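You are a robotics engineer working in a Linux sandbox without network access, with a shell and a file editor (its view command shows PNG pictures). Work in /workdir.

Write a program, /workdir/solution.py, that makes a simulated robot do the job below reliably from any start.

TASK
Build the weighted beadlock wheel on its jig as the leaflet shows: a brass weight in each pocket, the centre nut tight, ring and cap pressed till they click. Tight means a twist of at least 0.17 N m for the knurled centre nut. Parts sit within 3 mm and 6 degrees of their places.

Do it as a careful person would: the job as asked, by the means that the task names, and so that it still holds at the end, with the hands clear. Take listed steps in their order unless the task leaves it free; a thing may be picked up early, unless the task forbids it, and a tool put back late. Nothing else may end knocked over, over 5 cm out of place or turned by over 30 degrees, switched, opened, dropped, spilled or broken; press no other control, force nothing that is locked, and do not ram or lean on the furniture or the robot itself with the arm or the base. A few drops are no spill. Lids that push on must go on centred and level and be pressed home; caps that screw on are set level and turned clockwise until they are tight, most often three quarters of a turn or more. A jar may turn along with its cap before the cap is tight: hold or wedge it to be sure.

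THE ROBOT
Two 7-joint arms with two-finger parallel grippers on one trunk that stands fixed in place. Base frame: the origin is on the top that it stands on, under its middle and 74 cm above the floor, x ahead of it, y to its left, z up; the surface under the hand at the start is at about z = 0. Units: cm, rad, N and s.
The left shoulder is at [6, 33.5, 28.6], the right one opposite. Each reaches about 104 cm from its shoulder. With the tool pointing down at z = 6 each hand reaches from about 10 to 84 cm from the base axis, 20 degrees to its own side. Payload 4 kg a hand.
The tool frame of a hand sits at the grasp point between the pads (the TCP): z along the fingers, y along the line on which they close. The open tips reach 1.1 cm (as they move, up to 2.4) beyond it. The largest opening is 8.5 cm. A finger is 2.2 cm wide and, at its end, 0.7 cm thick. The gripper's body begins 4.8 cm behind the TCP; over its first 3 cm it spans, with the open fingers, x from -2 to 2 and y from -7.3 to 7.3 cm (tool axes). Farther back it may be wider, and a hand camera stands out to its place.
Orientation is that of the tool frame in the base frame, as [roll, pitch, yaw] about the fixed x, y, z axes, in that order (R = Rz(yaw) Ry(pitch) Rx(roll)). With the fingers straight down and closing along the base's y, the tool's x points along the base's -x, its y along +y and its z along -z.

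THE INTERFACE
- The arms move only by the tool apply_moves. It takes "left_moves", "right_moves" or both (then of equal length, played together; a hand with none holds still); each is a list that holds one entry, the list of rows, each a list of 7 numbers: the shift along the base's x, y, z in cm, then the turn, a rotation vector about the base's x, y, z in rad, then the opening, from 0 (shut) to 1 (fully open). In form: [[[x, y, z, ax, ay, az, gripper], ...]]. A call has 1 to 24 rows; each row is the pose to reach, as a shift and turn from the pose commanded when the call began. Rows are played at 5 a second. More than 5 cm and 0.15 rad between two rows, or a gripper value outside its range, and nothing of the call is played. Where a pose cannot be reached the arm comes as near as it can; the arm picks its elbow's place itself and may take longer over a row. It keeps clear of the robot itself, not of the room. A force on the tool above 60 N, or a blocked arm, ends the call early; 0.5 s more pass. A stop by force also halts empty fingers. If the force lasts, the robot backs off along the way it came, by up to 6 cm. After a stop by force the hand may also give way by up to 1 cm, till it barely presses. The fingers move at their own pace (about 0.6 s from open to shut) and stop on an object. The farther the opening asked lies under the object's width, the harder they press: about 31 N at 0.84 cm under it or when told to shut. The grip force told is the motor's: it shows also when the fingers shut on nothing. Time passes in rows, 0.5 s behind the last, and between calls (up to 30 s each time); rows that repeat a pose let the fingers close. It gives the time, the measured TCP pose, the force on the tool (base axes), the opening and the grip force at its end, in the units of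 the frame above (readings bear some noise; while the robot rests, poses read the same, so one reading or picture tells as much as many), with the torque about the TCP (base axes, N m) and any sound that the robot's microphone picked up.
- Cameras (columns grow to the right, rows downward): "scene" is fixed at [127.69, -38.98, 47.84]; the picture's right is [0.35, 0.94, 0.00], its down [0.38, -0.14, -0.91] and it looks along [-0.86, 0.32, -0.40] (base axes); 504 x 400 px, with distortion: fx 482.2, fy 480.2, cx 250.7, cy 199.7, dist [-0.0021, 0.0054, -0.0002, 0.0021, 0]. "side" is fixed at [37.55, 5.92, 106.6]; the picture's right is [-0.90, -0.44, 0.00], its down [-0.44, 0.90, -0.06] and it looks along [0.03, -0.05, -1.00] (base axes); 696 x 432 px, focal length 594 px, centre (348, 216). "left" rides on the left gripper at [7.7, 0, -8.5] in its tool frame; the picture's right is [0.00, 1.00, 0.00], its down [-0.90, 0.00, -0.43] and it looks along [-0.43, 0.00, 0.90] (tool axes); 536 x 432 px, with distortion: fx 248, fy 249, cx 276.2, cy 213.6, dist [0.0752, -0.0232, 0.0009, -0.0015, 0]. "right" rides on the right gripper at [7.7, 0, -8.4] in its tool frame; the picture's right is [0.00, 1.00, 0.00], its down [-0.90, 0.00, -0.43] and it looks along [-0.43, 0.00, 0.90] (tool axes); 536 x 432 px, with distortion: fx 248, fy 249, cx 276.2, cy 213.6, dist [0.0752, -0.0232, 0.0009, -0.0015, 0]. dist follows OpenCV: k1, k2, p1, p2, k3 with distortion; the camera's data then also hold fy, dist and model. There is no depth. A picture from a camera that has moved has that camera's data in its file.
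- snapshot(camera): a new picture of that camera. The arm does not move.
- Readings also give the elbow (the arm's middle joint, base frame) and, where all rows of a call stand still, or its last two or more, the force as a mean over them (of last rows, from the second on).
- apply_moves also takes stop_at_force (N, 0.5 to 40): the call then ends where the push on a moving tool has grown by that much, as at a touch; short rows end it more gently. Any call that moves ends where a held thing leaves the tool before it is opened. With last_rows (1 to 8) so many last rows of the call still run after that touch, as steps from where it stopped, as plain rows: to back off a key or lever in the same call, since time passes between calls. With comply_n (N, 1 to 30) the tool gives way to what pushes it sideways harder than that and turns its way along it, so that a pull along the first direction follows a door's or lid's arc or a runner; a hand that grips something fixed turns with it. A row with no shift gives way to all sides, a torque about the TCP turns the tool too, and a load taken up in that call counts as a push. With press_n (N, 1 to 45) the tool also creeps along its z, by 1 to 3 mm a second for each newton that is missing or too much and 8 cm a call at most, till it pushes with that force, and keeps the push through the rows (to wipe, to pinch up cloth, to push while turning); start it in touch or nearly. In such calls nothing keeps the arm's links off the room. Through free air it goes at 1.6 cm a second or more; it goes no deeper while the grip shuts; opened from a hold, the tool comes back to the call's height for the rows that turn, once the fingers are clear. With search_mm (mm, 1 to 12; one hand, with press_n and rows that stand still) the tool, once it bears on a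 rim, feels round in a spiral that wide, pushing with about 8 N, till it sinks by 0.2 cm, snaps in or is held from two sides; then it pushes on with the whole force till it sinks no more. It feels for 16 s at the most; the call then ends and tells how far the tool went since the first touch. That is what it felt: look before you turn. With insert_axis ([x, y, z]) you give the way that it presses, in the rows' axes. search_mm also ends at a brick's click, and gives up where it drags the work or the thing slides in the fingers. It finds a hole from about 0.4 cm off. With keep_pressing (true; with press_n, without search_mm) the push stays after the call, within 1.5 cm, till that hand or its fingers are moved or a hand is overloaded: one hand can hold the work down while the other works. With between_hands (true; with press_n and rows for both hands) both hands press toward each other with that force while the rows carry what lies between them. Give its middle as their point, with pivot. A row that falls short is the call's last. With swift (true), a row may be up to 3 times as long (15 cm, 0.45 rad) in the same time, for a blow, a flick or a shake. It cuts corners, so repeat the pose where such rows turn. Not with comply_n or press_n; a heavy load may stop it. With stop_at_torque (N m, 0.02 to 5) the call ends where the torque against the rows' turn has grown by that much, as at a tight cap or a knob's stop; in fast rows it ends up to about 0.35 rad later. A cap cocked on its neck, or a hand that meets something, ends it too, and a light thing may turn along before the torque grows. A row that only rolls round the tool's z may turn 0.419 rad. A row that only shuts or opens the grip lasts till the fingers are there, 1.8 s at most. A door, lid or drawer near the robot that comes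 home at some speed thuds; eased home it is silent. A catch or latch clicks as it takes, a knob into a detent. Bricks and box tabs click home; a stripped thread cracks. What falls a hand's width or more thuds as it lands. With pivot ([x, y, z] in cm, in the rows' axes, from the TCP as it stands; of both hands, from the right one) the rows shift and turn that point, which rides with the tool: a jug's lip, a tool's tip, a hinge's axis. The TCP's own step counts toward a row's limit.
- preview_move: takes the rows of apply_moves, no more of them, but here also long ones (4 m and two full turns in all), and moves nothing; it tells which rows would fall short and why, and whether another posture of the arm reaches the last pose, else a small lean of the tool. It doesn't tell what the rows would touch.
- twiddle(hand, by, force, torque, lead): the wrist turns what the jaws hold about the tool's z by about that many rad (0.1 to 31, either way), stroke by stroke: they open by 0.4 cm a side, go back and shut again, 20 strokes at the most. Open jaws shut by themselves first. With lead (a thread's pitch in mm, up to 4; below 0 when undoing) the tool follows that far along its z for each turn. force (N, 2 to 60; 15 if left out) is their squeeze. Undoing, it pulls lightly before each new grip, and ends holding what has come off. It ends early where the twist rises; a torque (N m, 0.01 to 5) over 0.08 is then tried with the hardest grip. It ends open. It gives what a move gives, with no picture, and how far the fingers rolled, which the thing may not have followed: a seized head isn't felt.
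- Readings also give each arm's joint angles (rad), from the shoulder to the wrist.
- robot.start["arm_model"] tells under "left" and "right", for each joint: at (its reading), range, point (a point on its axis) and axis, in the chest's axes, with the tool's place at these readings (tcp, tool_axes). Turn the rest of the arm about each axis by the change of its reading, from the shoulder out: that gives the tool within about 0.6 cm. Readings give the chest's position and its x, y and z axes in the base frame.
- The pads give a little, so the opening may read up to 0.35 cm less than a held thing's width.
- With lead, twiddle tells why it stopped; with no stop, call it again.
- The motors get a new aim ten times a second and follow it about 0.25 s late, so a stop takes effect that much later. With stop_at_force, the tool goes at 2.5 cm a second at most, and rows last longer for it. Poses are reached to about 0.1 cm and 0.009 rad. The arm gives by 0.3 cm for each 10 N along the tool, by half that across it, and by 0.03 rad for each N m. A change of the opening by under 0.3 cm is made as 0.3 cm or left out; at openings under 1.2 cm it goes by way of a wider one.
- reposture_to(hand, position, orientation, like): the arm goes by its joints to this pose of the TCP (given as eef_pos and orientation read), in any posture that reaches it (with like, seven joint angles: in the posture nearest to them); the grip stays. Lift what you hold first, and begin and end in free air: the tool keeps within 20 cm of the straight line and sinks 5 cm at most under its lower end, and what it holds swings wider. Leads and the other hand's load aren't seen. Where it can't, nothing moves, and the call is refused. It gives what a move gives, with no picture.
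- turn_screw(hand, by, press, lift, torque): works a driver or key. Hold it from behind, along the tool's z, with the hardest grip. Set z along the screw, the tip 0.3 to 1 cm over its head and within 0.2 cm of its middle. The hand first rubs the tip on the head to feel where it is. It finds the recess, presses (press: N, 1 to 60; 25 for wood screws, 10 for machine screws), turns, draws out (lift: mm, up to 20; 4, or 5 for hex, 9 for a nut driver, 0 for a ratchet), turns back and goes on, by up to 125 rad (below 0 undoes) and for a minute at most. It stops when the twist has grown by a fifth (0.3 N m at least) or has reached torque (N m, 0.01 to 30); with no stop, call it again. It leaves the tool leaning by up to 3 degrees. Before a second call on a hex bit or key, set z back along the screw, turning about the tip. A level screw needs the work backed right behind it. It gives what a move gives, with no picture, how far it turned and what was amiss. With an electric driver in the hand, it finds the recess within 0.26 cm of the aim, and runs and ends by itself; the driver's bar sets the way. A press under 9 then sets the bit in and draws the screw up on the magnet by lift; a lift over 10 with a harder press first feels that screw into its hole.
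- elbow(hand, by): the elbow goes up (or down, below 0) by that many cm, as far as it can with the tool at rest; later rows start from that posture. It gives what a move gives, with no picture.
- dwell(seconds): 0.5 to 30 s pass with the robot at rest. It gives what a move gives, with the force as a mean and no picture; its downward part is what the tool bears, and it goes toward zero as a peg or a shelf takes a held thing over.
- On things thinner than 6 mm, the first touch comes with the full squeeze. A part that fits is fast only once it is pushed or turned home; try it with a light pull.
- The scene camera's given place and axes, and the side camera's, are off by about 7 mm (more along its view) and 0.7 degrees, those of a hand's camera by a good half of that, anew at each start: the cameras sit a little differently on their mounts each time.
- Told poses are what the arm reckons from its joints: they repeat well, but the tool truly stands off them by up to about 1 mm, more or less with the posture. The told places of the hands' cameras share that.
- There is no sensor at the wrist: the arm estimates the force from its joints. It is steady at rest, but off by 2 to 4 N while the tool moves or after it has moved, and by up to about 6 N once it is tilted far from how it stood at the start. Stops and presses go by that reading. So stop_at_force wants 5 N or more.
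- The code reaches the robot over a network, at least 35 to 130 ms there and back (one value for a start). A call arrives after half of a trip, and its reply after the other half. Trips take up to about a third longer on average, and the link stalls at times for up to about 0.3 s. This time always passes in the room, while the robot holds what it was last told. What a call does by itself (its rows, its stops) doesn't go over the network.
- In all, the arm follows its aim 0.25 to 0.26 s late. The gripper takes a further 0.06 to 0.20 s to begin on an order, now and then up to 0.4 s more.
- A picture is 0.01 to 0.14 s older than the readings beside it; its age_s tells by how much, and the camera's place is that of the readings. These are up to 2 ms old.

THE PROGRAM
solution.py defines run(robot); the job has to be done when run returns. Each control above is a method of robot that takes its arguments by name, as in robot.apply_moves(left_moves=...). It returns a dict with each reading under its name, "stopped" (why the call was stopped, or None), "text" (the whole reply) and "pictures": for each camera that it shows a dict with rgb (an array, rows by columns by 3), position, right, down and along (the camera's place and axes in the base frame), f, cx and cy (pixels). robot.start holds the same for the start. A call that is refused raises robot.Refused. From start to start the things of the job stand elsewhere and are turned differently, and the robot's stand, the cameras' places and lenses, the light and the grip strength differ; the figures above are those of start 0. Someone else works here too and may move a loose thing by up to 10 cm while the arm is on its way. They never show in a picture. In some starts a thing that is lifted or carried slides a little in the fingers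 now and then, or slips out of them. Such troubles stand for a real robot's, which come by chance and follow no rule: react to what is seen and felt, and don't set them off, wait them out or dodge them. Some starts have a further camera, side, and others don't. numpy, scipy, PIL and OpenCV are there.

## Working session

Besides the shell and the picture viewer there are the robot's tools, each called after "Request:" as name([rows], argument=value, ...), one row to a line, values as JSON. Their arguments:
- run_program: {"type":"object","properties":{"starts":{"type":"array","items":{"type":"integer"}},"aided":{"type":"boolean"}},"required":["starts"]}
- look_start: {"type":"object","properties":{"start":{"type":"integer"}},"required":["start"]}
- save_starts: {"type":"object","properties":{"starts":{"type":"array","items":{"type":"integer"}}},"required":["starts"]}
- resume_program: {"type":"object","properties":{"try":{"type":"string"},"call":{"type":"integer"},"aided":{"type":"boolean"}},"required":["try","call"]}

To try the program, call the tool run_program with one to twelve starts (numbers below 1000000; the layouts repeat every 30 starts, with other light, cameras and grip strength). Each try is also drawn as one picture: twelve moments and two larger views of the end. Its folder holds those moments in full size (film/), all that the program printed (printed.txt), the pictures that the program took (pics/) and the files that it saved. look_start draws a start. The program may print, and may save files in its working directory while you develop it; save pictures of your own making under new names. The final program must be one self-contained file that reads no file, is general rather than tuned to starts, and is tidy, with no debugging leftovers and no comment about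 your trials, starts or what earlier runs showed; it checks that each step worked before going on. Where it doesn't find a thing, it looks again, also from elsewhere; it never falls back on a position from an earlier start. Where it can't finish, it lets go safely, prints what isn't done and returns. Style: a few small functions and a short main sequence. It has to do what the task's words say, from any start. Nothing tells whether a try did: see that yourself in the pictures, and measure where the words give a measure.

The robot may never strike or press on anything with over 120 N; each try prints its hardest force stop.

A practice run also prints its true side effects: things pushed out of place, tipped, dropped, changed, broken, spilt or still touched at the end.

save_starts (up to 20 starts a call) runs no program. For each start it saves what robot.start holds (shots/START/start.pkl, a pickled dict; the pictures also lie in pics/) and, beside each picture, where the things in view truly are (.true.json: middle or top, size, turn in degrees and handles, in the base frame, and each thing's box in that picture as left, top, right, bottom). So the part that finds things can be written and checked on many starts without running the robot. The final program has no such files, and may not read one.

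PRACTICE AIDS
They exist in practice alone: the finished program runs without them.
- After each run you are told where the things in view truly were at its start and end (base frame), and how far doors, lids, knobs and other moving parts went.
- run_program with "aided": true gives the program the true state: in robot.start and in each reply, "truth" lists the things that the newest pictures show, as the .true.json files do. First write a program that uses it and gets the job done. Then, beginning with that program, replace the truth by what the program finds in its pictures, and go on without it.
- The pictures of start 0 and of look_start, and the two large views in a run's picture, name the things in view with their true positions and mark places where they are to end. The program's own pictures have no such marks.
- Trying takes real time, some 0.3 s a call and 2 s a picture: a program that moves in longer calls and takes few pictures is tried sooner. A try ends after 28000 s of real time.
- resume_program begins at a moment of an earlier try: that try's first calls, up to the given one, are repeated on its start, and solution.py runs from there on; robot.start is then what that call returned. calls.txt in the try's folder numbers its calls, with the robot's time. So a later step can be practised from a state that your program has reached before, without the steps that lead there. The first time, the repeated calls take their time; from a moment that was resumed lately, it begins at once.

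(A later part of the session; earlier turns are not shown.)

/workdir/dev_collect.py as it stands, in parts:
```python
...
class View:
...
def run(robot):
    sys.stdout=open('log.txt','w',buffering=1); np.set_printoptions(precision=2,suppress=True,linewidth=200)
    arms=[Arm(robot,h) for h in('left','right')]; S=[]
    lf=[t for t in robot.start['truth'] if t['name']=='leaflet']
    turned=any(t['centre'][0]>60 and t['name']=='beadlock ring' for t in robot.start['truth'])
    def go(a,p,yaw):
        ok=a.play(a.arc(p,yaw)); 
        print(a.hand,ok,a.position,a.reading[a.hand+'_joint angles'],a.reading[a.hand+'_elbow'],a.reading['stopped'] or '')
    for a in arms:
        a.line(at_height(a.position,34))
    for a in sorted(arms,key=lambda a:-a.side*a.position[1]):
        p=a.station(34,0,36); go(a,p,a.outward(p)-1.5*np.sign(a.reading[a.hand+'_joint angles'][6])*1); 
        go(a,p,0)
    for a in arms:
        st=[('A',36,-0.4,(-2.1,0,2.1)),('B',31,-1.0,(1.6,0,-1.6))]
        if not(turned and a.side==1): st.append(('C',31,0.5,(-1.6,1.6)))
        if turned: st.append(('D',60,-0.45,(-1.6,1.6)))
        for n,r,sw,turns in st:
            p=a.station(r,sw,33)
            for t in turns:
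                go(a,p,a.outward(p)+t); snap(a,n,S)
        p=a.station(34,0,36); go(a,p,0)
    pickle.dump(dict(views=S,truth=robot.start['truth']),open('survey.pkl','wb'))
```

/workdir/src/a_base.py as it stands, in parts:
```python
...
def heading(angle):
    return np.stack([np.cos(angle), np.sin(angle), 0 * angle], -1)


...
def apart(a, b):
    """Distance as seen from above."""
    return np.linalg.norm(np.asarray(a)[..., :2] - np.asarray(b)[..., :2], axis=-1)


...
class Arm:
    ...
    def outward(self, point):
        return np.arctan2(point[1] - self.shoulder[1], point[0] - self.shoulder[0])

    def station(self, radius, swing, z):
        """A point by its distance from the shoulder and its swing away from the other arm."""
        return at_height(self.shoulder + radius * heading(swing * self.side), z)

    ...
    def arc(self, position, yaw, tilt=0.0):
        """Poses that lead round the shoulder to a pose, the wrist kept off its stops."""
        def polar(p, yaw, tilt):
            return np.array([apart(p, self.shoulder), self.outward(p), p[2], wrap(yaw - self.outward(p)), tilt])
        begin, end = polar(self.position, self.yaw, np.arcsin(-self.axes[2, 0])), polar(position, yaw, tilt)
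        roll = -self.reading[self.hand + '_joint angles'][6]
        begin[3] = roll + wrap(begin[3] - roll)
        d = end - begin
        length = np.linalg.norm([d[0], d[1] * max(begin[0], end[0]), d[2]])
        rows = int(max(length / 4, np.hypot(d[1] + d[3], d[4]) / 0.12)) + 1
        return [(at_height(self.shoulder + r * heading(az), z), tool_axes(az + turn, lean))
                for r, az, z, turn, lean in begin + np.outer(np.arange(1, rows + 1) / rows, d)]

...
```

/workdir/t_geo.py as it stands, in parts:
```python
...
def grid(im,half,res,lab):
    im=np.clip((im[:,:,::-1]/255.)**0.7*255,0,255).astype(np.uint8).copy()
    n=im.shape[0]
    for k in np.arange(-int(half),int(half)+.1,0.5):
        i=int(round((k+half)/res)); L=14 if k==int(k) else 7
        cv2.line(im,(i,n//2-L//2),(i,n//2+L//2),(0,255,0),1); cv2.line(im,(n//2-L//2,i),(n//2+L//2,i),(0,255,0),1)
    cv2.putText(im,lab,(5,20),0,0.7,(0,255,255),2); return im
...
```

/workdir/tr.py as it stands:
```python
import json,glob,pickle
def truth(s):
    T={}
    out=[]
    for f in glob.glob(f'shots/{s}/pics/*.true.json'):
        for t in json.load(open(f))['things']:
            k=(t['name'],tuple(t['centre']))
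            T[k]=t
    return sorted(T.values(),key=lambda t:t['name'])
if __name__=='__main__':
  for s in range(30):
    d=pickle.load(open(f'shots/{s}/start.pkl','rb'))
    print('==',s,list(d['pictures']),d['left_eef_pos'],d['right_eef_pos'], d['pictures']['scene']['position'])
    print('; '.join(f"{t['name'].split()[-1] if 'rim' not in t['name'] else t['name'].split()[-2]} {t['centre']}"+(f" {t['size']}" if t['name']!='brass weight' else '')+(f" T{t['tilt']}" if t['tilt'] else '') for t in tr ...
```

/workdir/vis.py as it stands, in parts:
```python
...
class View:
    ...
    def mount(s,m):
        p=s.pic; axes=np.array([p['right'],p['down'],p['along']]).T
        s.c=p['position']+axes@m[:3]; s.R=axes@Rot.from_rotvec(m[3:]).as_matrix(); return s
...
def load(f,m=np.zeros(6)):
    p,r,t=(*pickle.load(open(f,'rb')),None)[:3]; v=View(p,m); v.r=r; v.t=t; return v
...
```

Request:
run_program(starts=[0,24], aided=true)

```text
start 0: the program ran to its end; ended at 56 s after 45 calls; force stops 0; side effects: none; picture: runs/017_start0/film.png
truly, at the start (base frame, cm): hex hub middle [52.6, 4.6, 3.9], turned -30.0 degrees; brass disc middle [65.4, -4.1, 0.4], turned -108.0 degrees; inner rim middle [32.1, -28.4, 0.9], turned 116.0 degrees; trail tyre middle [22.0, 17.3, 1.9], turned 94.0 degrees; retaining plate middle [50.5, -19.6, 0.6], turned 31.0 degrees; spoked outer rim middle [56.8, -4.8, 0.6], turned 74.0 degrees; brass weight middle [33.1, -18.5, 1.1], turned 110.0 degrees; brass weight middle [22.1, 0.6, 1.1], turned 46.0 degrees; brass weight middle [40.6, 5.1, 1.1], turned 126.0 degrees; brass weight middle [37.1, -12.2, 1.1], turned 152.0 degrees; brass weight middle [9.4, -0.5, 1.1], turned -153.0 degrees; brass weight middle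 [48.1, -3.6, 1.9], turned -44.0 degrees; beadlock ring middle [68.4, 7.5, 2.5], turned -6.0 degrees; knurled centre nut middle [64.4, -10.4, 0.8], turned -125.0 degrees; hub cap middle [84.7, 5.8, 0.6], turned -149.0 degrees; leaflet middle [55.8, 25.5, 13.3], turned -6.0 degrees
truly, at the end (base frame, cm): hex hub middle [52.6, 4.6, 3.9], turned -30.0 degrees; brass disc middle [65.4, -4.1, 0.4], turned -108.0 degrees; inner rim middle [32.1, -28.4, 0.9], turned 116.0 degrees; trail tyre middle [22.0, 17.3, 1.9], turned 94.0 degrees; retaining plate middle [50.5, -19.6, 0.6], turned 31.0 degrees; spoked outer rim middle [56.8, -4.8, 0.6], turned 74.0 degrees; brass weight middle [33.1, -18.5, 1.1], turned 110.0 degrees; brass weight middle [22.1, 0.6, 1.1], turned 46.0 degrees; brass weight middle [40.6, 5.1, 1.1], turned 126.0 degrees; brass weight middle [37.1, -12.2, 1.1], turned 152.0 degrees; brass weight middle [9.4, -0.5, 1.1], turned -153.0 degrees; brass weight middle [48.1, -3.6, 1.9], turned -44.0 degrees; beadlock ring middle [68.4, 7.5, 2.5], turned -6.0 degrees; knurled centre nut middle [64.4, -10.4, 0.8], turned -125.0 degrees; hub cap middle [84.7, 5.8, 0.6], turned -149.0 degrees; leaflet middle [55.8, 25.5, 13.3], turned -6.0 degrees

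start 24: the program ran to its end; ended at 60 s after 41 calls; force stops 0; side effects: none; picture: runs/017_start24/film.png
truly, at the start (base frame, cm): hex hub middle [34.4, -45.4, 3.9], turned 101.0 degrees; brass disc middle [14.6, -23.1, 0.4], turned 133.0 degrees; inner rim middle [28.5, -3.9, 0.9], turned 119.0 degrees; trail tyre middle [26.9, 15.9, 1.9], turned -112.0 degrees; retaining plate middle [13.0, -14.1, 0.6], turned -176.0 degrees; spoked outer rim middle [30.1, -54.5, 0.6], turned 63.0 degrees; brass weight middle [22.3, -25.7, 1.1], turned 156.0 degrees; brass weight middle [21.4, -8.3, 0.5], turned 169.0 degrees; brass weight middle [6.7, 17.7, 1.1], turned -130.0 degrees; brass weight middle [17.0, 16.0, 1.1], turned 141.0 degrees; brass weight middle [30.8, -19.0, 1.1], turned 115.0 degrees; brass weight middle [5.7, -4.5, 1.1], turned -122.0 degrees; beadlock ring middle [28.5, -34.8, 2.5], turned -104.0 degrees; knurled centre nut middle [15.8, -40.1, 0.8], turned -82.0 degrees; hub cap middle [4.8, -20.4, 0.6], turned -89.0 degrees; leaflet middle [51.0, -10.8, 13.3], turned -75.0 degrees
truly, at the end (base frame, cm): hex hub middle [34.4, -45.4, 3.9], turned 101.0 degrees; brass disc middle [14.6, -23.1, 0.4], turned 133.0 degrees; inner rim middle [28.5, -3.9, 0.9], turned 119.0 degrees; trail tyre middle [26.9, 15.9, 1.9], turned -112.0 degrees; retaining plate middle [13.0, -14.1, 0.6], turned -176.0 degrees; spoked outer rim middle [30.1, -54.5, 0.6], turned 63.0 degrees; brass weight middle [22.3, -25.7, 1.1], turned 156.0 degrees; brass weight middle [21.4, -8.3, 0.5], turned 169.0 degrees; brass weight middle [6.7, 17.7, 1.1], turned -130.0 degrees; brass weight middle [17.0, 16.0, 1.1], turned 141.0 degrees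; brass weight middle [30.8, -19.0, 1.1], turned 115.0 degrees; brass weight middle [5.7, -4.5, 1.1], turned -122.0 degrees; beadlock ring middle [28.5, -34.8, 2.5], turned -104.0 degrees; knurled centre nut middle [15.8, -40.1, 0.8], turned -82.0 degrees; hub cap middle [4.8, -20.4, 0.6], turned -89.0 degrees; leaflet middle [51.0, -10.8, 13.3], turned -75.0 degrees
```

```bash
cd /workdir; cat runs/017_start0/log.txt; ls -la runs/017_start0/
```

```text
left True [40.   33.17 35.97] [-0.182, 0.07, -0.185, 1.62, 0.01, 1.45, 1.492] [8.69, 33.99, 70.59] 
left True [40.02 33.19 36.05] [-0.106, 0.073, -0.103, 1.613, 0.005, 1.461, 0.005] [8.92, 33.91, 70.61] 
right False [ 41.63 -28.84  35.39] [-0.637, 1.012, -2.145, 1.567, 0.934, 2.053, 3.061] [33.59, -55.31, 51.31] 
right False [ 41.63 -28.81  35.3 ] [-0.635, 1.012, -2.142, 1.569, 0.934, 2.051, 3.06] [33.6, -55.21, 51.4] 
left True [39.15 19.17 32.96] [0.007, 0.15, -0.447, 1.639, 0.065, 1.372, 2.04] [12.09, 33.62, 70.2] 
left True [39.17 19.21 33.  ] [0.185, 0.133, -0.239, 1.646, 0.033, 1.367, -0.033] [11.4, 32.6, 70.31] 
left True [39.13 19.21 32.96] [0.344, 0.122, -0.056, 1.655, 0.009, 1.361, -2.096] [11.0, 31.79, 70.38] 
left True [22.78  7.07 33.  ] [0.627, 0.019, -0.374, 1.768, 0.009, 1.36, -1.602] [6.77, 33.1, 70.7] 
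left True [22.75  7.08 33.01] [0.593, 0.017, -0.4, 1.77, 0.002, 1.358, 0.01] [6.69, 33.18, 70.69] 
left True [22.75  7.13 33.1 ] [0.569, 0.01, -0.424, 1.773, 0.003, 1.354, 1.6] [6.52, 33.41, 70.7] 
left True [60.05  7.21 32.95] [0.377, 0.771, -0.209, 0.651, 0.145, 1.735, 1.545] [33.4, 22.8, 58.81] 
left True [60.07  7.14 32.92] [0.569, 0.764, 0.386, 0.668, -0.265, 1.742, -1.478] [31.0, 17.71, 58.8] 
left True [39.93 33.22 36.09] [0.229, 0.058, 0.262, 1.628, -0.019, 1.456, 0.037] [8.6, 32.99, 70.6] 
right True [ 39.07 -19.12  33.02] [-0.387, 1.014, -2.091, 1.632, 0.93, 1.974, 3.061] [38.19, -47.71, 51.31] 
right False [ 38.99 -19.09  32.9 ] [-0.342, 1.082, -2.171, 1.641, 0.97, 2.049, 3.058] [40.28, -46.9, 48.8] 
right False [ 38.89 -19.07  32.92] [-0.34, 1.084, -2.173, 1.642, 0.969, 2.049, 3.063] [40.3, -46.78, 48.81] 
right False [ 38.81 -19.03  32.89] [-0.34, 1.082, -2.173, 1.646, 0.967, 2.047, 3.06] [40.3, -46.78, 48.81] 
right False [ 38.63 -18.88  32.79] [-0.335, 1.084, -2.175, 1.649, 0.967, 2.047, 3.068] [40.42, -46.62, 48.69] 
right False [ 37.73 -17.89  32.71] [-0.302, 1.093, -2.194, 1.669, 0.965, 2.049, 3.06] [41.02, -45.52, 48.42] 
right False [ 37.94 -19.02  32.6 ] [-0.335, 1.098, -2.203, 1.679, 0.962, 2.053, 3.054] [40.59, -46.7, 48.17] 
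right False [ 37.9  -19.12  32.61] [-0.335, 1.1, -2.206, 1.679, 0.962, 2.054, 3.061] [40.7, -46.7, 48.21] 
right False [ 37.98 -18.98  32.61] [-0.332, 1.1, -2.203, 1.677, 0.963, 2.054, 3.061] [40.7, -46.59, 48.19] 
right False [ 37.89 -18.94  32.49] [-0.332, 1.1, -2.203, 1.682, 0.962, 2.051, 3.058] [40.7, -46.6, 48.09] 
right False [ 37.89 -18.94  32.5 ] [-0.33, 1.101, -2.204, 1.682, 0.963, 2.053, 3.065] [40.8, -46.6, 48.12] 
total 13584
drwxr-xr-x  4 agent agent     4096 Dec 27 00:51 .
drwxr-xr-x 18 agent agent     4096 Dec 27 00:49 ..
-rw-r--r--  1 agent agent      923 Jan  1  1970 calls.txt
drwxr-xr-x  2 agent agent     4096 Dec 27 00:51 film
-rw-r--r--  1 agent agent  1281473 Jan  1  1970 film.png
-rw-r--r--  1 agent agent     2531 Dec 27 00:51 log.txt
drwxr-xr-x  2 agent agent     4096 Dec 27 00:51 pics
-rw-r--r--  1 agent agent        0 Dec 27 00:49 printed.txt
-rw-r--r--  1 agent agent     6222 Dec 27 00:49 solution.py
-rw-r--r--  1 agent agent 12592021 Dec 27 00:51 survey.pkl
```

```bash
cd /workdir && sed -i "s/roll = -self.reading\[self.hand + '_joint angles'\]\[6\]/roll = -self.side * self.reading[self.hand + '_joint angles'][6]/" src/a_base.py && python3 - <<'E'
s=open('dev_collect.py').read()
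s=s.replace("p=a.station(34,0,36); go(a,p,a.outward(p)-1.5*np.sign(a.reading[a.hand+'_joint angles'][6])*1); \n        go(a,p,0)","p=a.station(34,0,36); go(a,p,0)")
open('dev_collect.py','w').write(s)
E
cat src/a_base.py dev_collect.py > solution.py
```

```text
(no output)
```

Request:
run_program(starts=[0,24,3,7,16,25,17,11], aided=true)

```text
start 0: the program ran to its end; ended at 97 s after 47 calls; force stops 0; side effects: none; picture: runs/018_start0/film.png
truly, at the start (base frame, cm): hex hub middle [52.6, 4.6, 3.9], turned -30.0 degrees; brass disc middle [65.4, -4.1, 0.4], turned -108.0 degrees; inner rim middle [32.1, -28.4, 0.9], turned 116.0 degrees; trail tyre middle [22.0, 17.3, 1.9], turned 94.0 degrees; retaining plate middle [50.5, -19.6, 0.6], turned 31.0 degrees; spoked outer rim middle [56.8, -4.8, 0.6], turned 74.0 degrees; brass weight middle [33.1, -18.5, 1.1], turned 110.0 degrees; brass weight middle [22.1, 0.6, 1.1], turned 46.0 degrees; brass weight middle [40.6, 5.1, 1.1], turned 126.0 degrees; brass weight middle [37.1, -12.2, 1.1], turned 152.0 degrees; brass weight middle [9.4, -0.5, 1.1], turned -153.0 degrees; brass weight middle [48.1, -3.6, 1.9], turned -44.0 degrees; beadlock ring middle [68.4, 7.5, 2.5], turned -6.0 degrees; knurled centre nut middle [64.4, -10.4, 0.8], turned -125.0 degrees; hub cap middle [84.7, 5.8, 0.6], turned -149.0 degrees; leaflet middle [55.8, 25.5, 13.3], turned -6.0 degrees
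truly, at the end (base frame, cm): hex hub middle [52.6, 4.6, 3.9], turned -30.0 degrees; brass disc middle [65.4, -4.1, 0.4], turned -108.0 degrees; inner rim middle [32.1, -28.4, 0.9], turned 116.0 degrees; trail tyre middle [22.0, 17.3, 1.9], turned 94.0 degrees; retaining plate middle [50.5, -19.6, 0.6], turned 31.0 degrees; spoked outer rim middle [56.8, -4.8, 0.6], turned 74.0 degrees; brass weight middle [33.1, -18.5, 1.1], turned 110.0 degrees; brass weight middle [22.1, 0.6, 1.1], turned 46.0 degrees; brass weight middle [40.6, 5.1, 1.1], turned 126.0 degrees; brass weight middle [37.1, -12.2, 1.1], turned 152.0 degrees; brass weight middle [9.4, -0.5, 1.1], turned -153.0 degrees; brass weight middle [48.1, -3.6, 1.9], turned -44.0 degrees; beadlock ring middle [68.4, 7.5, 2.5], turned -6.0 degrees; knurled centre nut middle [64.4, -10.4, 0.8], turned -125.0 degrees; hub cap middle [84.7, 5.8, 0.6], turned -149.0 degrees; leaflet middle [55.8, 25.5, 13.3], turned -6.0 degrees

start 24: the program ran to its end; ended at 86 s after 42 calls; force stops 0; side effects: none; picture: runs/018_start24/film.png
truly, at the start (base frame, cm): hex hub middle [34.4, -45.4, 3.9], turned 101.0 degrees; brass disc middle [14.6, -23.1, 0.4], turned 133.0 degrees; inner rim middle [28.5, -3.9, 0.9], turned 119.0 degrees; trail tyre middle [26.9, 15.9, 1.9], turned -112.0 degrees; retaining plate middle [13.0, -14.1, 0.6], turned -176.0 degrees; spoked outer rim middle [30.1, -54.5, 0.6], turned 63.0 degrees; brass weight middle [22.3, -25.7, 1.1], turned 156.0 degrees; brass weight middle [21.4, -8.3, 0.5], turned 169.0 degrees; brass weight middle [6.7, 17.7, 1.1], turned -130.0 degrees; brass weight middle [17.0, 16.0, 1.1], turned 141.0 degrees; brass weight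 middle [30.8, -19.0, 1.1], turned 115.0 degrees; brass weight middle [5.7, -4.5, 1.1], turned -122.0 degrees; beadlock ring middle [28.5, -34.8, 2.5], turned -104.0 degrees; knurled centre nut middle [15.8, -40.1, 0.8], turned -82.0 degrees; hub cap middle [4.8, -20.4, 0.6], turned -89.0 degrees; leaflet middle [51.0, -10.8, 13.3], turned -75.0 degrees
truly, at the end (base frame, cm): hex hub middle [34.4, -45.4, 3.9], turned 101.0 degrees; brass disc middle [14.6, -23.1, 0.4], turned 133.0 degrees; inner rim middle [28.5, -3.9, 0.9], turned 119.0 degrees; trail tyre middle [26.9, 15.9, 1.9], turned -112.0 degrees; retaining plate middle [13.0, -14.1, 0.6], turned -176.0 degrees; spoked outer rim middle [30.1, -54.5, 0.6], turned 63.0 degrees; brass weight middle [22.3, -25.7, 1.1], turned 156.0 degrees; brass weight middle [21.4, -8.3, 0.5], turned 169.0 degrees; brass weight middle [6.7, 17.7, 1.1], turned -130.0 degrees; brass weight middle [17.0, 16.0, 1.1], turned 141.0 degrees; brass weight middle [30.8, -19.0, 1.1], turned 115.0 degrees; brass weight middle [5.7, -4.5, 1.1], turned -122.0 degrees; beadlock ring middle [28.5, -34.8, 2.5], turned -104.0 degrees; knurled centre nut middle [15.8, -40.1, 0.8], turned -82.0 degrees; hub cap middle [4.8, -20.4, 0.6], turned -89.0 degrees; ring rest middle [29.5, -30.7, 1.1], turned -104.0 degrees

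start 3: the program ran to its end; ended at 89 s after 42 calls; force stops 0; side effects: none; picture: runs/018_start3/film.png
truly, at the start (base frame, cm): hex hub middle [26.8, -32.2, 3.9], turned 161.0 degrees; brass disc middle [20.4, -14.8, 0.4], turned -96.0 degrees; inner rim middle [31.8, 9.4, 0.9], turned -26.0 degrees; trail tyre middle [28.2, 33.1, 1.9], turned 55.0 degrees; retaining plate middle [4.3, 23.7, 0.6], turned -138.0 degrees; spoked outer rim middle [31.1, -26.0, 0.6], turned 85.0 degrees; brass weight middle [22.6, 1.1, 1.9], turned -61.0 degrees; brass weight middle [8.6, 14.0, 1.1], turned -159.0 degrees; brass weight middle [10.5, -8.7, 1.1], turned -105.0 degrees; brass weight middle [13.7, -4.6, 1.1], turned -52.0 degrees; brass weight middle [6.9, 5.5, 1.1], turned -146.0 degrees; brass weight middle [13.6, 7.9, 1.1], turned -82.0 degrees; beadlock ring middle [33.3, -16.0, 2.5], turned -91.0 degrees; knurled centre nut middle [17.3, -21.4, 0.8], turned -81.0 degrees; hub cap middle [26.3, -8.4, 0.6], turned -152.0 degrees; leaflet middle [50.2, -3.2, 13.3], turned -96.0 degrees
truly, at the end (base frame, cm): hex hub middle [26.8, -32.2, 3.9], turned 161.0 degrees; brass disc middle [20.4, -14.8, 0.4], turned -96.0 degrees; inner rim middle [31.8, 9.4, 0.9], turned -26.0 degrees; trail tyre middle [28.2, 33.1, 1.9], turned 55.0 degrees; retaining plate middle [4.3, 23.7, 0.6], turned -138.0 degrees; spoked outer rim middle [31.1, -26.0, 0.6], turned 85.0 degrees; brass weight middle [22.6, 1.1, 1.9], turned -61.0 degrees; brass weight middle [8.6, 14.0, 1.1], turned -159.0 degrees; brass weight middle [10.5, -8.7, 1.1], turned -105.0 degrees; brass weight middle [13.7, -4.6, 1.1], turned -52.0 degrees; brass weight middle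 [6.9, 5.5, 1.1], turned -146.0 degrees; brass weight middle [13.6, 7.9, 1.1], turned -82.0 degrees; beadlock ring middle [33.3, -16.0, 2.5], turned -91.0 degrees; knurled centre nut middle [17.3, -21.4, 0.8], turned -81.0 degrees; hub cap middle [26.3, -8.4, 0.6], turned -152.0 degrees; ring rest middle [33.4, -11.8, 1.1], turned -91.0 degrees

start 7: the program ran to its end; ended at 89 s after 42 calls; force stops 0; side effects: none; picture: runs/018_start7/film.png
truly, at the start (base frame, cm): hex hub middle [11.8, 3.2, 3.9], turned -8.0 degrees; brass disc middle [21.3, -42.0, 0.4], turned 51.0 degrees; inner rim middle [32.4, -1.7, 0.9], turned 135.0 degrees; trail tyre middle [31.1, 21.2, 1.9], turned -88.0 degrees; retaining plate middle [32.8, 11.2, 0.6], turned 11.0 degrees; spoked outer rim middle [8.5, -20.1, 0.6], turned 11.0 degrees; brass weight middle [24.5, 31.9, 1.1], turned 172.0 degrees; brass weight middle [20.6, 35.1, 1.1], turned -166.0 degrees; brass weight middle [7.1, 8.9, 1.1], turned -73.0 degrees; brass weight middle [35.0, -19.0, 1.1], turned 47.0 degrees; brass weight middle [11.7, -2.7, 1.1], turned -126.0 degrees; brass weight middle [7.2, 1.5, 1.1], turned 134.0 degrees; beadlock ring middle [29.4, -24.3, 2.5], turned -92.0 degrees; knurled centre nut middle [18.0, -30.9, 0.8], turned 124.0 degrees; hub cap middle [34.9, -36.7, 0.6], turned 154.0 degrees; leaflet middle [51.1, -0.8, 13.3], turned -94.0 degrees
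truly, at the end (base frame, cm): hex hub middle [11.8, 3.2, 3.9], turned -8.0 degrees; brass disc middle [21.3, -42.0, 0.4], turned 51.0 degrees; inner rim middle [32.4, -1.7, 0.9], turned 135.0 degrees; trail tyre middle [31.1, 21.2, 1.9], turned -88.0 degrees; retaining plate middle [32.8, 11.2, 0.6], turned 11.0 degrees; spoked outer rim middle [8.5, -20.1, 0.6], turned 11.0 degrees; brass weight middle [24.5, 31.9, 1.1], turned 172.0 degrees; brass weight middle [20.6, 35.1, 1.1], turned -166.0 degrees; brass weight middle [7.1, 8.9, 1.1], turned -73.0 degrees; brass weight middle [35.0, -19.0, 1.1], turned 47.0 degrees; brass weight middle [11.7, -2.7, 1.1], turned -126.0 degrees; brass weight middle [7.2, 1.5, 1.1], turned 134.0 degrees; beadlock ring middle [29.4, -24.3, 2.5], turned -92.0 degrees; knurled centre nut middle [18.0, -30.9, 0.8], turned 124.0 degrees; hub cap middle [34.9, -36.7, 0.6], turned 154.0 degrees; ring rest middle [29.6, -20.1, 1.1], turned -92.0 degrees

start 16: the program ran to its end; ended at 91 s after 42 calls; force stops 0; side effects: none; picture: runs/018_start16/film.png
truly, at the start (base frame, cm): hex hub middle [4.5, -23.6, 3.9], turned 12.0 degrees; brass disc middle [31.1, -28.2, 0.4], turned -12.0 degrees; inner rim middle [17.0, 5.4, 0.9], turned 110.0 degrees; trail tyre middle [33.3, 35.2, 1.9], turned -74.0 degrees; retaining plate middle [32.3, 20.0, 0.6], turned -179.0 degrees; spoked outer rim middle [18.8, -22.5, 0.6], turned 18.0 degrees; brass weight middle [9.6, 7.1, 1.1], turned 53.0 degrees; brass weight middle [15.0, -1.1, 1.1], turned -95.0 degrees; brass weight middle [38.6, -6.2, 1.1], turned -47.0 degrees; brass weight middle [26.0, 8.5, 1.9], turned -110.0 degrees; brass weight middle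 [35.4, 4.2, 1.1], turned -153.0 degrees; brass weight middle [15.4, 39.3, 1.1], turned -117.0 degrees; beadlock ring middle [28.8, -12.0, 2.5], turned -112.0 degrees; knurled centre nut middle [17.0, -30.8, 0.8], turned 43.0 degrees; hub cap middle [41.4, 0.4, 0.6], turned -41.0 degrees; leaflet middle [56.2, 4.6, 13.3], turned -86.0 degrees
truly, at the end (base frame, cm): hex hub middle [4.5, -23.6, 3.9], turned 12.0 degrees; brass disc middle [31.1, -28.2, 0.4], turned -12.0 degrees; inner rim middle [17.0, 5.4, 0.9], turned 110.0 degrees; trail tyre middle [33.3, 35.2, 1.9], turned -74.0 degrees; retaining plate middle [32.3, 20.0, 0.6], turned -179.0 degrees; spoked outer rim middle [18.8, -22.5, 0.6], turned 18.0 degrees; brass weight middle [9.6, 7.1, 1.1], turned 53.0 degrees; brass weight middle [15.0, -1.1, 1.1], turned -95.0 degrees; brass weight middle [38.6, -6.2, 1.1], turned -47.0 degrees; brass weight middle [26.0, 8.5, 1.9], turned -110.0 degrees; brass weight middle [35.4, 4.2, 1.1], turned -153.0 degrees; brass weight middle [15.4, 39.3, 1.1], turned -117.0 degrees; beadlock ring middle [28.8, -12.0, 2.5], turned -112.0 degrees; knurled centre nut middle [17.0, -30.8, 0.8], turned 43.0 degrees; hub cap middle [41.4, 0.4, 0.6], turned -41.0 degrees; weight block middle [24.2, 21.0, 0.6], turned -90.0 degrees

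start 25: the program ran to its end; ended at 87 s after 42 calls; force stops 0; side effects: none; picture: runs/018_start25/film.png
truly, at the start (base frame, cm): hex hub middle [24.1, -31.3, 3.9], turned -56.0 degrees; brass disc middle [20.1, -10.6, 0.4], turned -78.0 degrees; inner rim middle [15.7, 0.1, 0.9], turned 93.0 degrees; trail tyre middle [35.0, 29.9, 1.9], turned -16.0 degrees; retaining plate middle [16.2, 28.9, 0.6], turned 99.0 degrees; spoked outer rim middle [8.1, -43.5, 0.6], turned -58.0 degrees; brass weight middle [26.0, -18.6, 1.1], turned 89.0 degrees; brass weight middle [31.1, 17.9, 1.1], turned 71.0 degrees; brass weight middle [35.0, 2.9, 1.1], turned -95.0 degrees; brass weight middle [22.8, 32.1, 1.1], turned 10.0 degrees; brass weight middle [39.8, 13.5, 1.1], turned -163.0 degrees; brass weight middle [20.3, -9.2, 1.8], turned -125.0 degrees; beadlock ring middle [37.2, -26.1, 2.5], turned -89.0 degrees; knurled centre nut middle [30.7, -9.2, 0.8], turned -155.0 degrees; hub cap middle [28.3, 0.9, 0.6], turned -17.0 degrees; ring rest middle [37.2, -21.9, 1.1], turned -89.0 degrees
truly, at the end (base frame, cm): hex hub middle [24.1, -31.3, 3.9], turned -56.0 degrees; brass disc middle [20.1, -10.6, 0.4], turned -78.0 degrees; inner rim middle [15.7, 0.1, 0.9], turned 93.0 degrees; trail tyre middle [35.0, 29.9, 1.9], turned -16.0 degrees; retaining plate middle [16.2, 28.9, 0.6], turned 99.0 degrees; spoked outer rim middle [8.1, -43.5, 0.6], turned -58.0 degrees; brass weight middle [26.0, -18.6, 1.1], turned 89.0 degrees; brass weight middle [31.1, 17.9, 1.1], turned 71.0 degrees; brass weight middle [35.0, 2.9, 1.1], turned -95.0 degrees; brass weight middle [22.8, 32.1, 1.1], turned 10.0 degrees; brass weight middle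 [39.8, 13.5, 1.1], turned -163.0 degrees; brass weight middle [20.3, -9.2, 1.8], turned -125.0 degrees; beadlock ring middle [37.2, -26.1, 2.5], turned -89.0 degrees; knurled centre nut middle [30.7, -9.2, 0.8], turned -155.0 degrees; hub cap middle [28.3, 0.9, 0.6], turned -17.0 degrees; ring rest middle [37.2, -21.9, 1.1], turned -89.0 degrees

start 17: the program ran to its end; ended at 97 s after 47 calls; force stops 0; side effects: none; picture: runs/018_start17/film.png
truly, at the start (base frame, cm): hex hub middle [40.0, -15.0, 3.9], turned -2.0 degrees; brass disc middle [54.2, -8.1, 0.4], turned -32.0 degrees; inner rim middle [40.4, 8.5, 0.9], turned 47.0 degrees; trail tyre middle [17.5, 7.9, 1.9], turned 96.0 degrees; retaining plate middle [9.0, -15.7, 0.6], turned -41.0 degrees; spoked outer rim middle [75.3, 9.5, 0.6], turned 66.0 degrees; brass weight middle [54.7, -7.5, 1.8], turned 104.0 degrees; brass weight middle [44.7, -1.3, 1.9], turned 151.0 degrees; brass weight middle [18.3, -18.4, 1.1], turned 158.0 degrees; brass weight middle [31.0, -12.7, 1.1], turned 112.0 degrees; brass weight middle [55.6, -21.8, 1.1], turned 160.0 degrees; brass weight middle [60.9, -10.0, 1.1], turned 69.0 degrees; beadlock ring middle [62.0, 7.7, 2.5], turned -4.0 degrees; knurled centre nut middle [61.0, -17.4, 0.8], turned 83.0 degrees; hub cap middle [73.1, -11.9, 0.6], turned 5.0 degrees; leaflet middle [43.8, 28.5, 13.3], turned 2.0 degrees
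truly, at the end (base frame, cm): hex hub middle [40.0, -15.0, 3.9], turned -2.0 degrees; brass disc middle [54.2, -8.1, 0.4], turned -32.0 degrees; inner rim middle [40.4, 8.5, 0.9], turned 47.0 degrees; trail tyre middle [17.5, 7.9, 1.9], turned 96.0 degrees; retaining plate middle [9.0, -15.7, 0.6], turned -41.0 degrees; spoked outer rim middle [75.3, 9.5, 0.6], turned 66.0 degrees; brass weight middle [54.7, -7.5, 1.8], turned 104.0 degrees; brass weight middle [44.7, -1.3, 1.9], turned 151.0 degrees; brass weight middle [18.3, -18.4, 1.1], turned 158.0 degrees; brass weight middle [31.0, -12.7, 1.1], turned 112.0 degrees; brass weight middle [55.6, -21.8, 1.1], turned 160.0 degrees; brass weight middle [60.9, -10.0, 1.1], turned 69.0 degrees; beadlock ring middle [62.0, 7.7, 2.5], turned -4.0 degrees; knurled centre nut middle [61.0, -17.4, 0.8], turned 83.0 degrees; hub cap middle [73.1, -11.9, 0.6], turned 5.0 degrees; leaflet middle [43.8, 28.5, 13.3], turned 2.0 degrees

start 11: the program ran to its end; ended at 88 s after 42 calls; force stops 0; side effects: none; picture: runs/018_start11/film.png
truly, at the start (base frame, cm): hex hub middle [18.2, -21.4, 3.9], turned -145.0 degrees; brass disc middle [39.8, -29.9, 0.4], turned 175.0 degrees; inner rim middle [41.2, 14.4, 0.9], turned -135.0 degrees; trail tyre middle [44.8, 30.4, 1.9], turned 6.0 degrees; retaining plate middle [20.1, 13.6, 0.6], turned -158.0 degrees; spoked outer rim middle [41.1, -0.4, 0.6], turned 162.0 degrees; brass weight middle [47.3, -2.4, 1.1], turned 6.0 degrees; brass weight middle [14.7, 2.2, 1.1], turned 179.0 degrees; brass weight middle [21.8, -6.8, 1.1], turned 28.0 degrees; brass weight middle [53.0, 16.7, 1.1], turned -8.0 degrees; brass weight middle [31.8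, 6.1, 0.5], turned 168.0 degrees; brass weight middle [43.5, 21.7, 1.1], turned 83.0 degrees; beadlock ring middle [39.0, -21.2, 2.5], turned -90.0 degrees; knurled centre nut middle [23.5, -29.0, 0.8], turned -48.0 degrees; hub cap middle [20.9, -15.8, 0.6], turned -18.0 degrees; weight block middle [29.2, 16.0, 0.6], turned -90.0 degrees
truly, at the end (base frame, cm): hex hub middle [18.2, -21.4, 3.9], turned -145.0 degrees; brass disc middle [39.8, -29.9, 0.4], turned 175.0 degrees; inner rim middle [41.2, 14.4, 0.9], turned -135.0 degrees; trail tyre middle [44.8, 30.4, 1.9], turned 6.0 degrees; retaining plate middle [20.1, 13.6, 0.6], turned -158.0 degrees; spoked outer rim middle [41.1, -0.4, 0.6], turned 162.0 degrees; brass weight middle [47.3, -2.4, 1.1], turned 6.0 degrees; brass weight middle [14.7, 2.2, 1.1], turned 179.0 degrees; brass weight middle [21.8, -6.8, 1.1], turned 28.0 degrees; brass weight middle [53.0, 16.7, 1.1], turned -8.0 degrees; brass weight middle [31.8, 6.1, 0.5], turned 168.0 degrees; brass weight middle [43.5, 21.7, 1.1], turned 83.0 degrees; beadlock ring middle [39.0, -21.2, 2.5], turned -90.0 degrees; knurled centre nut middle [23.5, -29.0, 0.8], turned -48.0 degrees; hub cap middle [20.9, -15.8, 0.6], turned -18.0 degrees; ring rest middle [39.0, -17.0, 1.1], turned -90.0 degrees
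```

```bash
cd /workdir; grep -c False runs/018*/log.txt; grep right runs/018_start24/log.txt
```

```text
runs/018_start0/log.txt:0
runs/018_start11/log.txt:0
runs/018_start16/log.txt:0
runs/018_start17/log.txt:0
runs/018_start24/log.txt:0
runs/018_start25/log.txt:0
runs/018_start3/log.txt:0
runs/018_start7/log.txt:0
right True [ 39.99 -33.18  36.05] [0.038, 0.066, 0.052, 1.618, -0.005, 1.461, 0.014] [8.79, -33.39, 70.6] 
right True [ 39.12 -19.2   33.03] [0.377, 0.12, -0.019, 1.656, 0.007, 1.363, -2.098] [10.91, -31.61, 70.39] 
right True [ 39.17 -19.16  32.99] [0.22, 0.134, -0.201, 1.644, 0.03, 1.368, -0.023] [11.49, -32.31, 70.3] 
right True [ 39.22 -19.17  32.96] [0.045, 0.145, -0.401, 1.641, 0.056, 1.367, 2.053] [11.8, -33.3, 70.3] 
right True [22.71 -7.14 33.01] [0.367, 0.026, -0.637, 1.765, 0.017, 1.358, 1.588] [6.92, -33.41, 70.71] 
right True [22.79 -7.13 32.94] [0.405, 0.024, -0.599, 1.768, 0.017, 1.356, -0.009] [6.9, -33.29, 70.7] 
right True [22.77 -7.08 33.04] [0.436, 0.021, -0.562, 1.768, 0.012, 1.354, -1.6] [6.7, -33.41, 70.7] 
right True [ 33.16 -48.1   32.97] [-0.316, 0.002, 0.195, 1.785, 0.0, 1.353, -1.587] [6.01, -33.61, 70.69] 
right True [ 33.24 -48.08  32.97] [-0.318, 0.003, 0.199, 1.784, -0.005, 1.353, 1.625] [6.09, -33.6, 70.72] 
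right True [ 39.97 -33.15  35.94] [-0.017, 0.068, -0.01, 1.62, 0.002, 1.457, 0.002] [8.89, -33.61, 70.62] 
```

```bash
cd /workdir && python3 - <<'E'
import pickle,cv2,numpy as np
d=pickle.load(open('runs/018_start24/survey.pkl','rb'))
ims=[cv2.resize(v['pic']['rgb'][:,:,::-1],None,fx=.7,fy=.7,interpolation=cv2.INTER_AREA) for v in d['views']][:16]
cv2.imwrite('pics/a.png',np.vstack([np.hstack(ims[i:i+4]) for i in range(0,16,4)]))
E
```

```text
(no output)
```

View /workdir/pics/a.png

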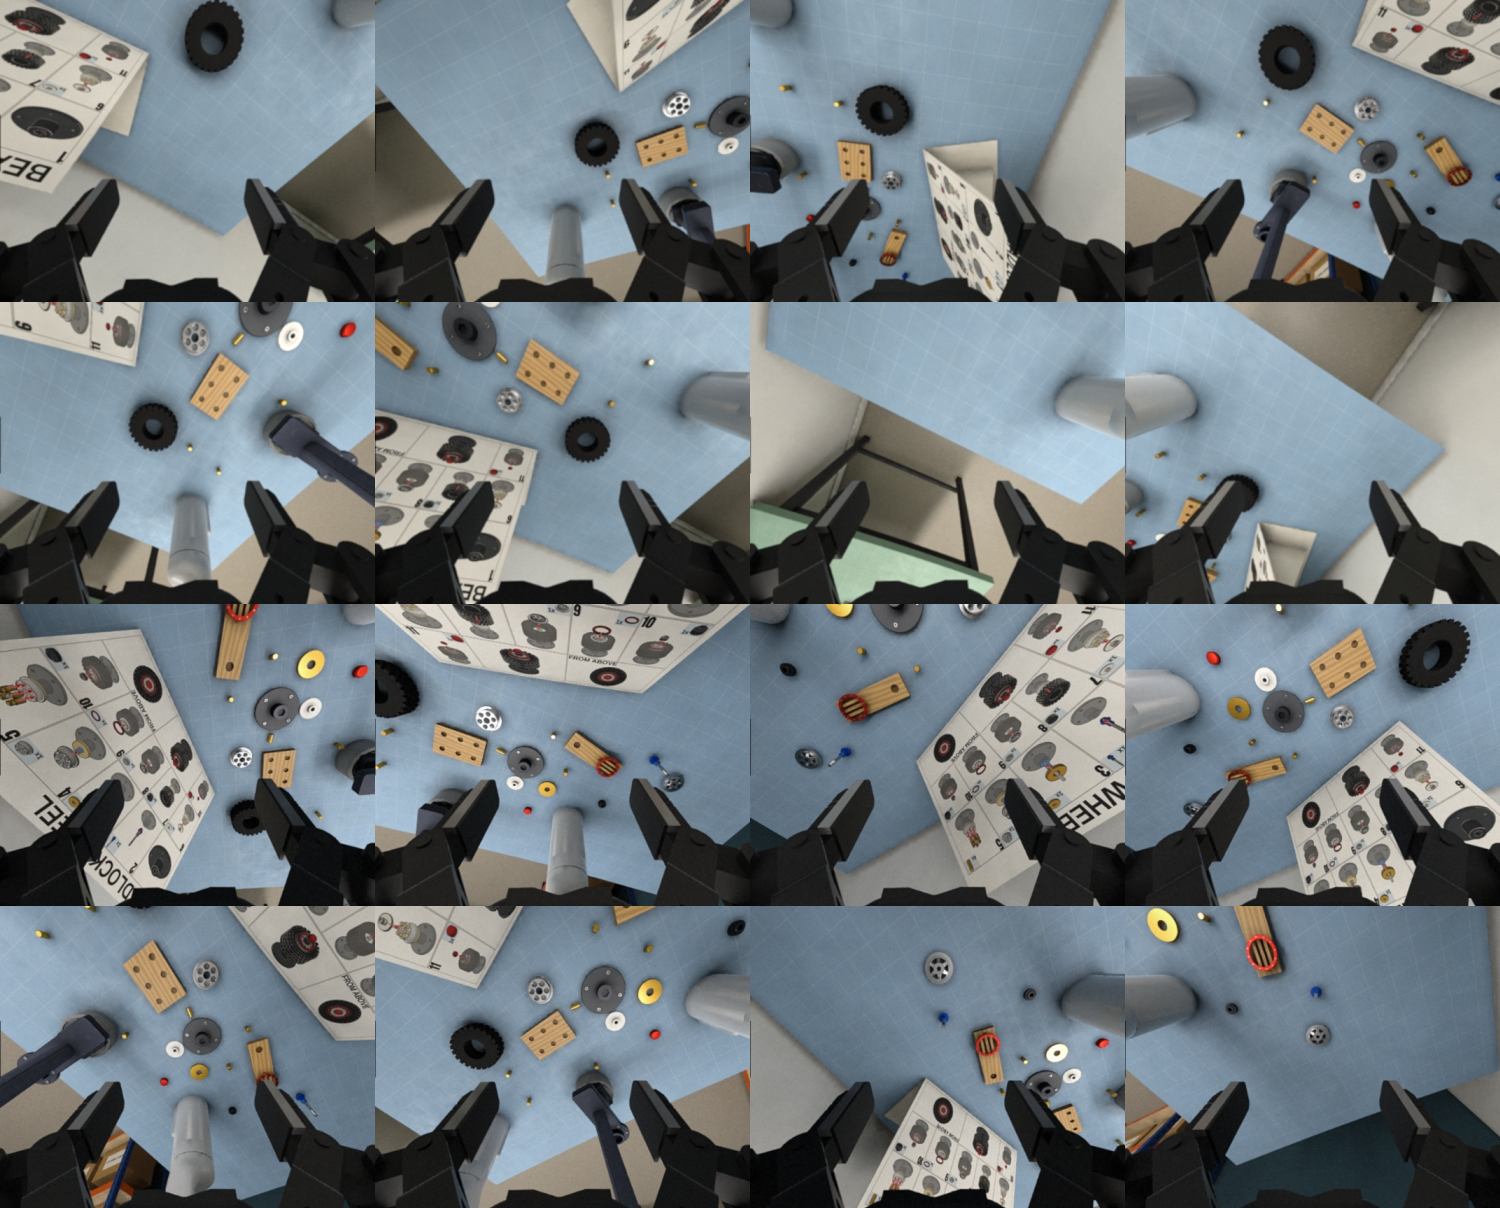

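```bash
cd /workdir && cat > src/b_view.py <<'E'

# ---------------------------------------------------------------- pictures

class View:
    """A hand camera's picture with the place that it was taken from."""

    def __init__(self, picture, arm):
        self.picture, self.arm = picture, arm
        self.rgb = picture['rgb'].astype(np.float32)
        self.correct(arm.mount)

    def correct(self, mount):
        """Applies the shift and turn by which the camera sits off its told place."""
        axes = np.array([self.picture[name] for name in ('right', 'down', 'along')]).T
        self.eye = self.picture['position'] + axes @ mount[:3]
        self.axes = axes @ Rotation.from_rotvec(mount[3:]).as_matrix()
        return self

    def project(self, points):
        lens = self.picture
        local = (points - self.eye) @ self.axes
        x, y = (local[..., i] / np.maximum(local[..., 2], 1e-3) for i in (0, 1))
        k1, k2, p1, p2, k3 = lens.get('dist', np.zeros(5))
        r2 = np.minimum(x * x + y * y, 2.5)
        gain = 1 + r2 * (k1 + r2 * (k2 + r2 * k3))
        column = lens['f'] * (x * gain + 2 * p1 * x * y + p2 * (r2 + 2 * x * x)) + lens['cx']
        row = lens.get('fy', lens['f']) * (y * gain + p1 * (r2 + 2 * y * y) + 2 * p2 * x * y) + lens['cy']
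        return np.clip(np.stack([column, row], -1), -1e4, 1e4).astype(np.float32)

E
cat > dev.py <<'E'
import pickle,glob,sys,time,numpy as np,cv2
from tr import truth
np.set_printoptions(precision=2,suppress=True,linewidth=200)
for f in sorted(glob.glob('src/*.py')): exec(compile(open(f).read(),f,'exec'))
NM={'hex hub':'hub','brass disc':'disc','inner rim':'inner rim','trail tyre':'tyre','retaining plate':'plate','spoked outer rim':'outer rim','brass weight':'weight','beadlock ring':'ring','knurled centre nut':'nut','hub cap':'cap','leaflet':'leaflet','weight block':'block','ring rest':'rest'}
class FakeArm:
    def __init__(s,hand): s.hand=hand; s.mount=np.zeros(6); s.side=1 if hand=='left' else -1; s.shoulder=np.array([6,33.2*s.side,28.6]); s.opening=8.5
def load_survey(d):
    D=pickle.load(open(d+'/survey.pkl','rb')); A={h:FakeArm(h) for h in('left','right')}
    s=int(d.split('start')[-1])%30
    T=truth(s)
    return [View(v['pic'],A[v['hand']]) for v in D['views']],[(NM[t['name']],np.array(t['centre']),t) for t in T]
E
cat > t_col.py <<'E'
from dev import *
import matplotlib; matplotlib.use('Agg'); import matplotlib.pyplot as plt
S={}
def feats(v):
    l=np.log(v.rgb+8); top=l[:250].reshape(-1,3)
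    blue=(top[:,2]-top[:,0]>0.15)&(top[:,2]-top[:,0]<0.8)&(top.mean(1)>4.2)
    m=np.median(top[blue],0); return l-m,m
for d in glob.glob('runs/018_*'):
    V,T=load_survey(d); ms=[]
    for v in V:
        F,m=feats(v); ms.append(m)
        for n,c,t in T:
            spec={'hub':(0.8,1.1),'disc':(1.6,.7),'inner rim':(1.6,1.8),'tyre':(4,3.8),'plate':(1.6,.25),'outer rim':(2.5,.8),'weight':(0.1,c[2]+.4),'ring':(2.55,2.7),'nut':(.6,1.1),'cap':(.5,1.1),'block':(0.4,1.2),'rest':(.8,1.2)}.get(n)
            if not spec: continue
            X=np.array([c[0],c[1],spec[1]])+spec[0]*heading(np.arange(12)*np.pi/6)
            u=v.project(X); ok=(u>2).all(1)&(u<[533,245]).all(1)
            S.setdefault(n,[]).append(F[u[ok,1].round().astype(int),u[ok,0].round().astype(int)])
        X=np.random.rand(100,3)*[30,50,0]+[12,-25,0]; X=X[[min(apart(x,c)-(8 if n in('tyre','block','rest') else 3) for n,c,t in T)>0 for x in X]]
        u=v.project(X); ok=(u>2).all(1)&(u<[533,245]).all(1)
        S.setdefault('mat',[]).append(F[u[ok,1].round().astype(int),u[ok,0].round().astype(int)])
    ms=np.array(ms); print(d,np.exp(ms[:8].mean(0))-8,np.exp(ms[8:].mean(0))-8,(ms[:,2]-ms[:,0]).round(2))
fig,ax=plt.subplots(4,7,figsize=(16,9))
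for i,(n,f) in enumerate(S.items()):
    f=np.vstack(f); u=f[:,0]-f[:,2]; g=f[:,0]-f[:,1]; L=f.mean(1)
    a=ax[i//7*2,i%7]; a.plot(u,g,',',ms=1); a.set_title(n); a.set_xlim(-1.5,2.3); a.set_ylim(-1,2); a.grid()
    a=ax[i//7*2+1,i%7]; a.plot(u,L,',',ms=1,c='r'); a.set_xlim(-1.5,2.3); a.set_ylim(-2.2,.9); a.grid()
plt.tight_layout(); plt.savefig('pics/a.png',dpi=100)
E
python3 t_col.py
```

```text
Traceback (most recent call last):
  File "/workdir/t_col.py", line 2, in <module>
    import matplotlib; matplotlib.use('Agg'); import matplotlib.pyplot as plt
    ^^^^^^^^^^^^^^^^^
ModuleNotFoundError: No module named 'matplotlib'
```

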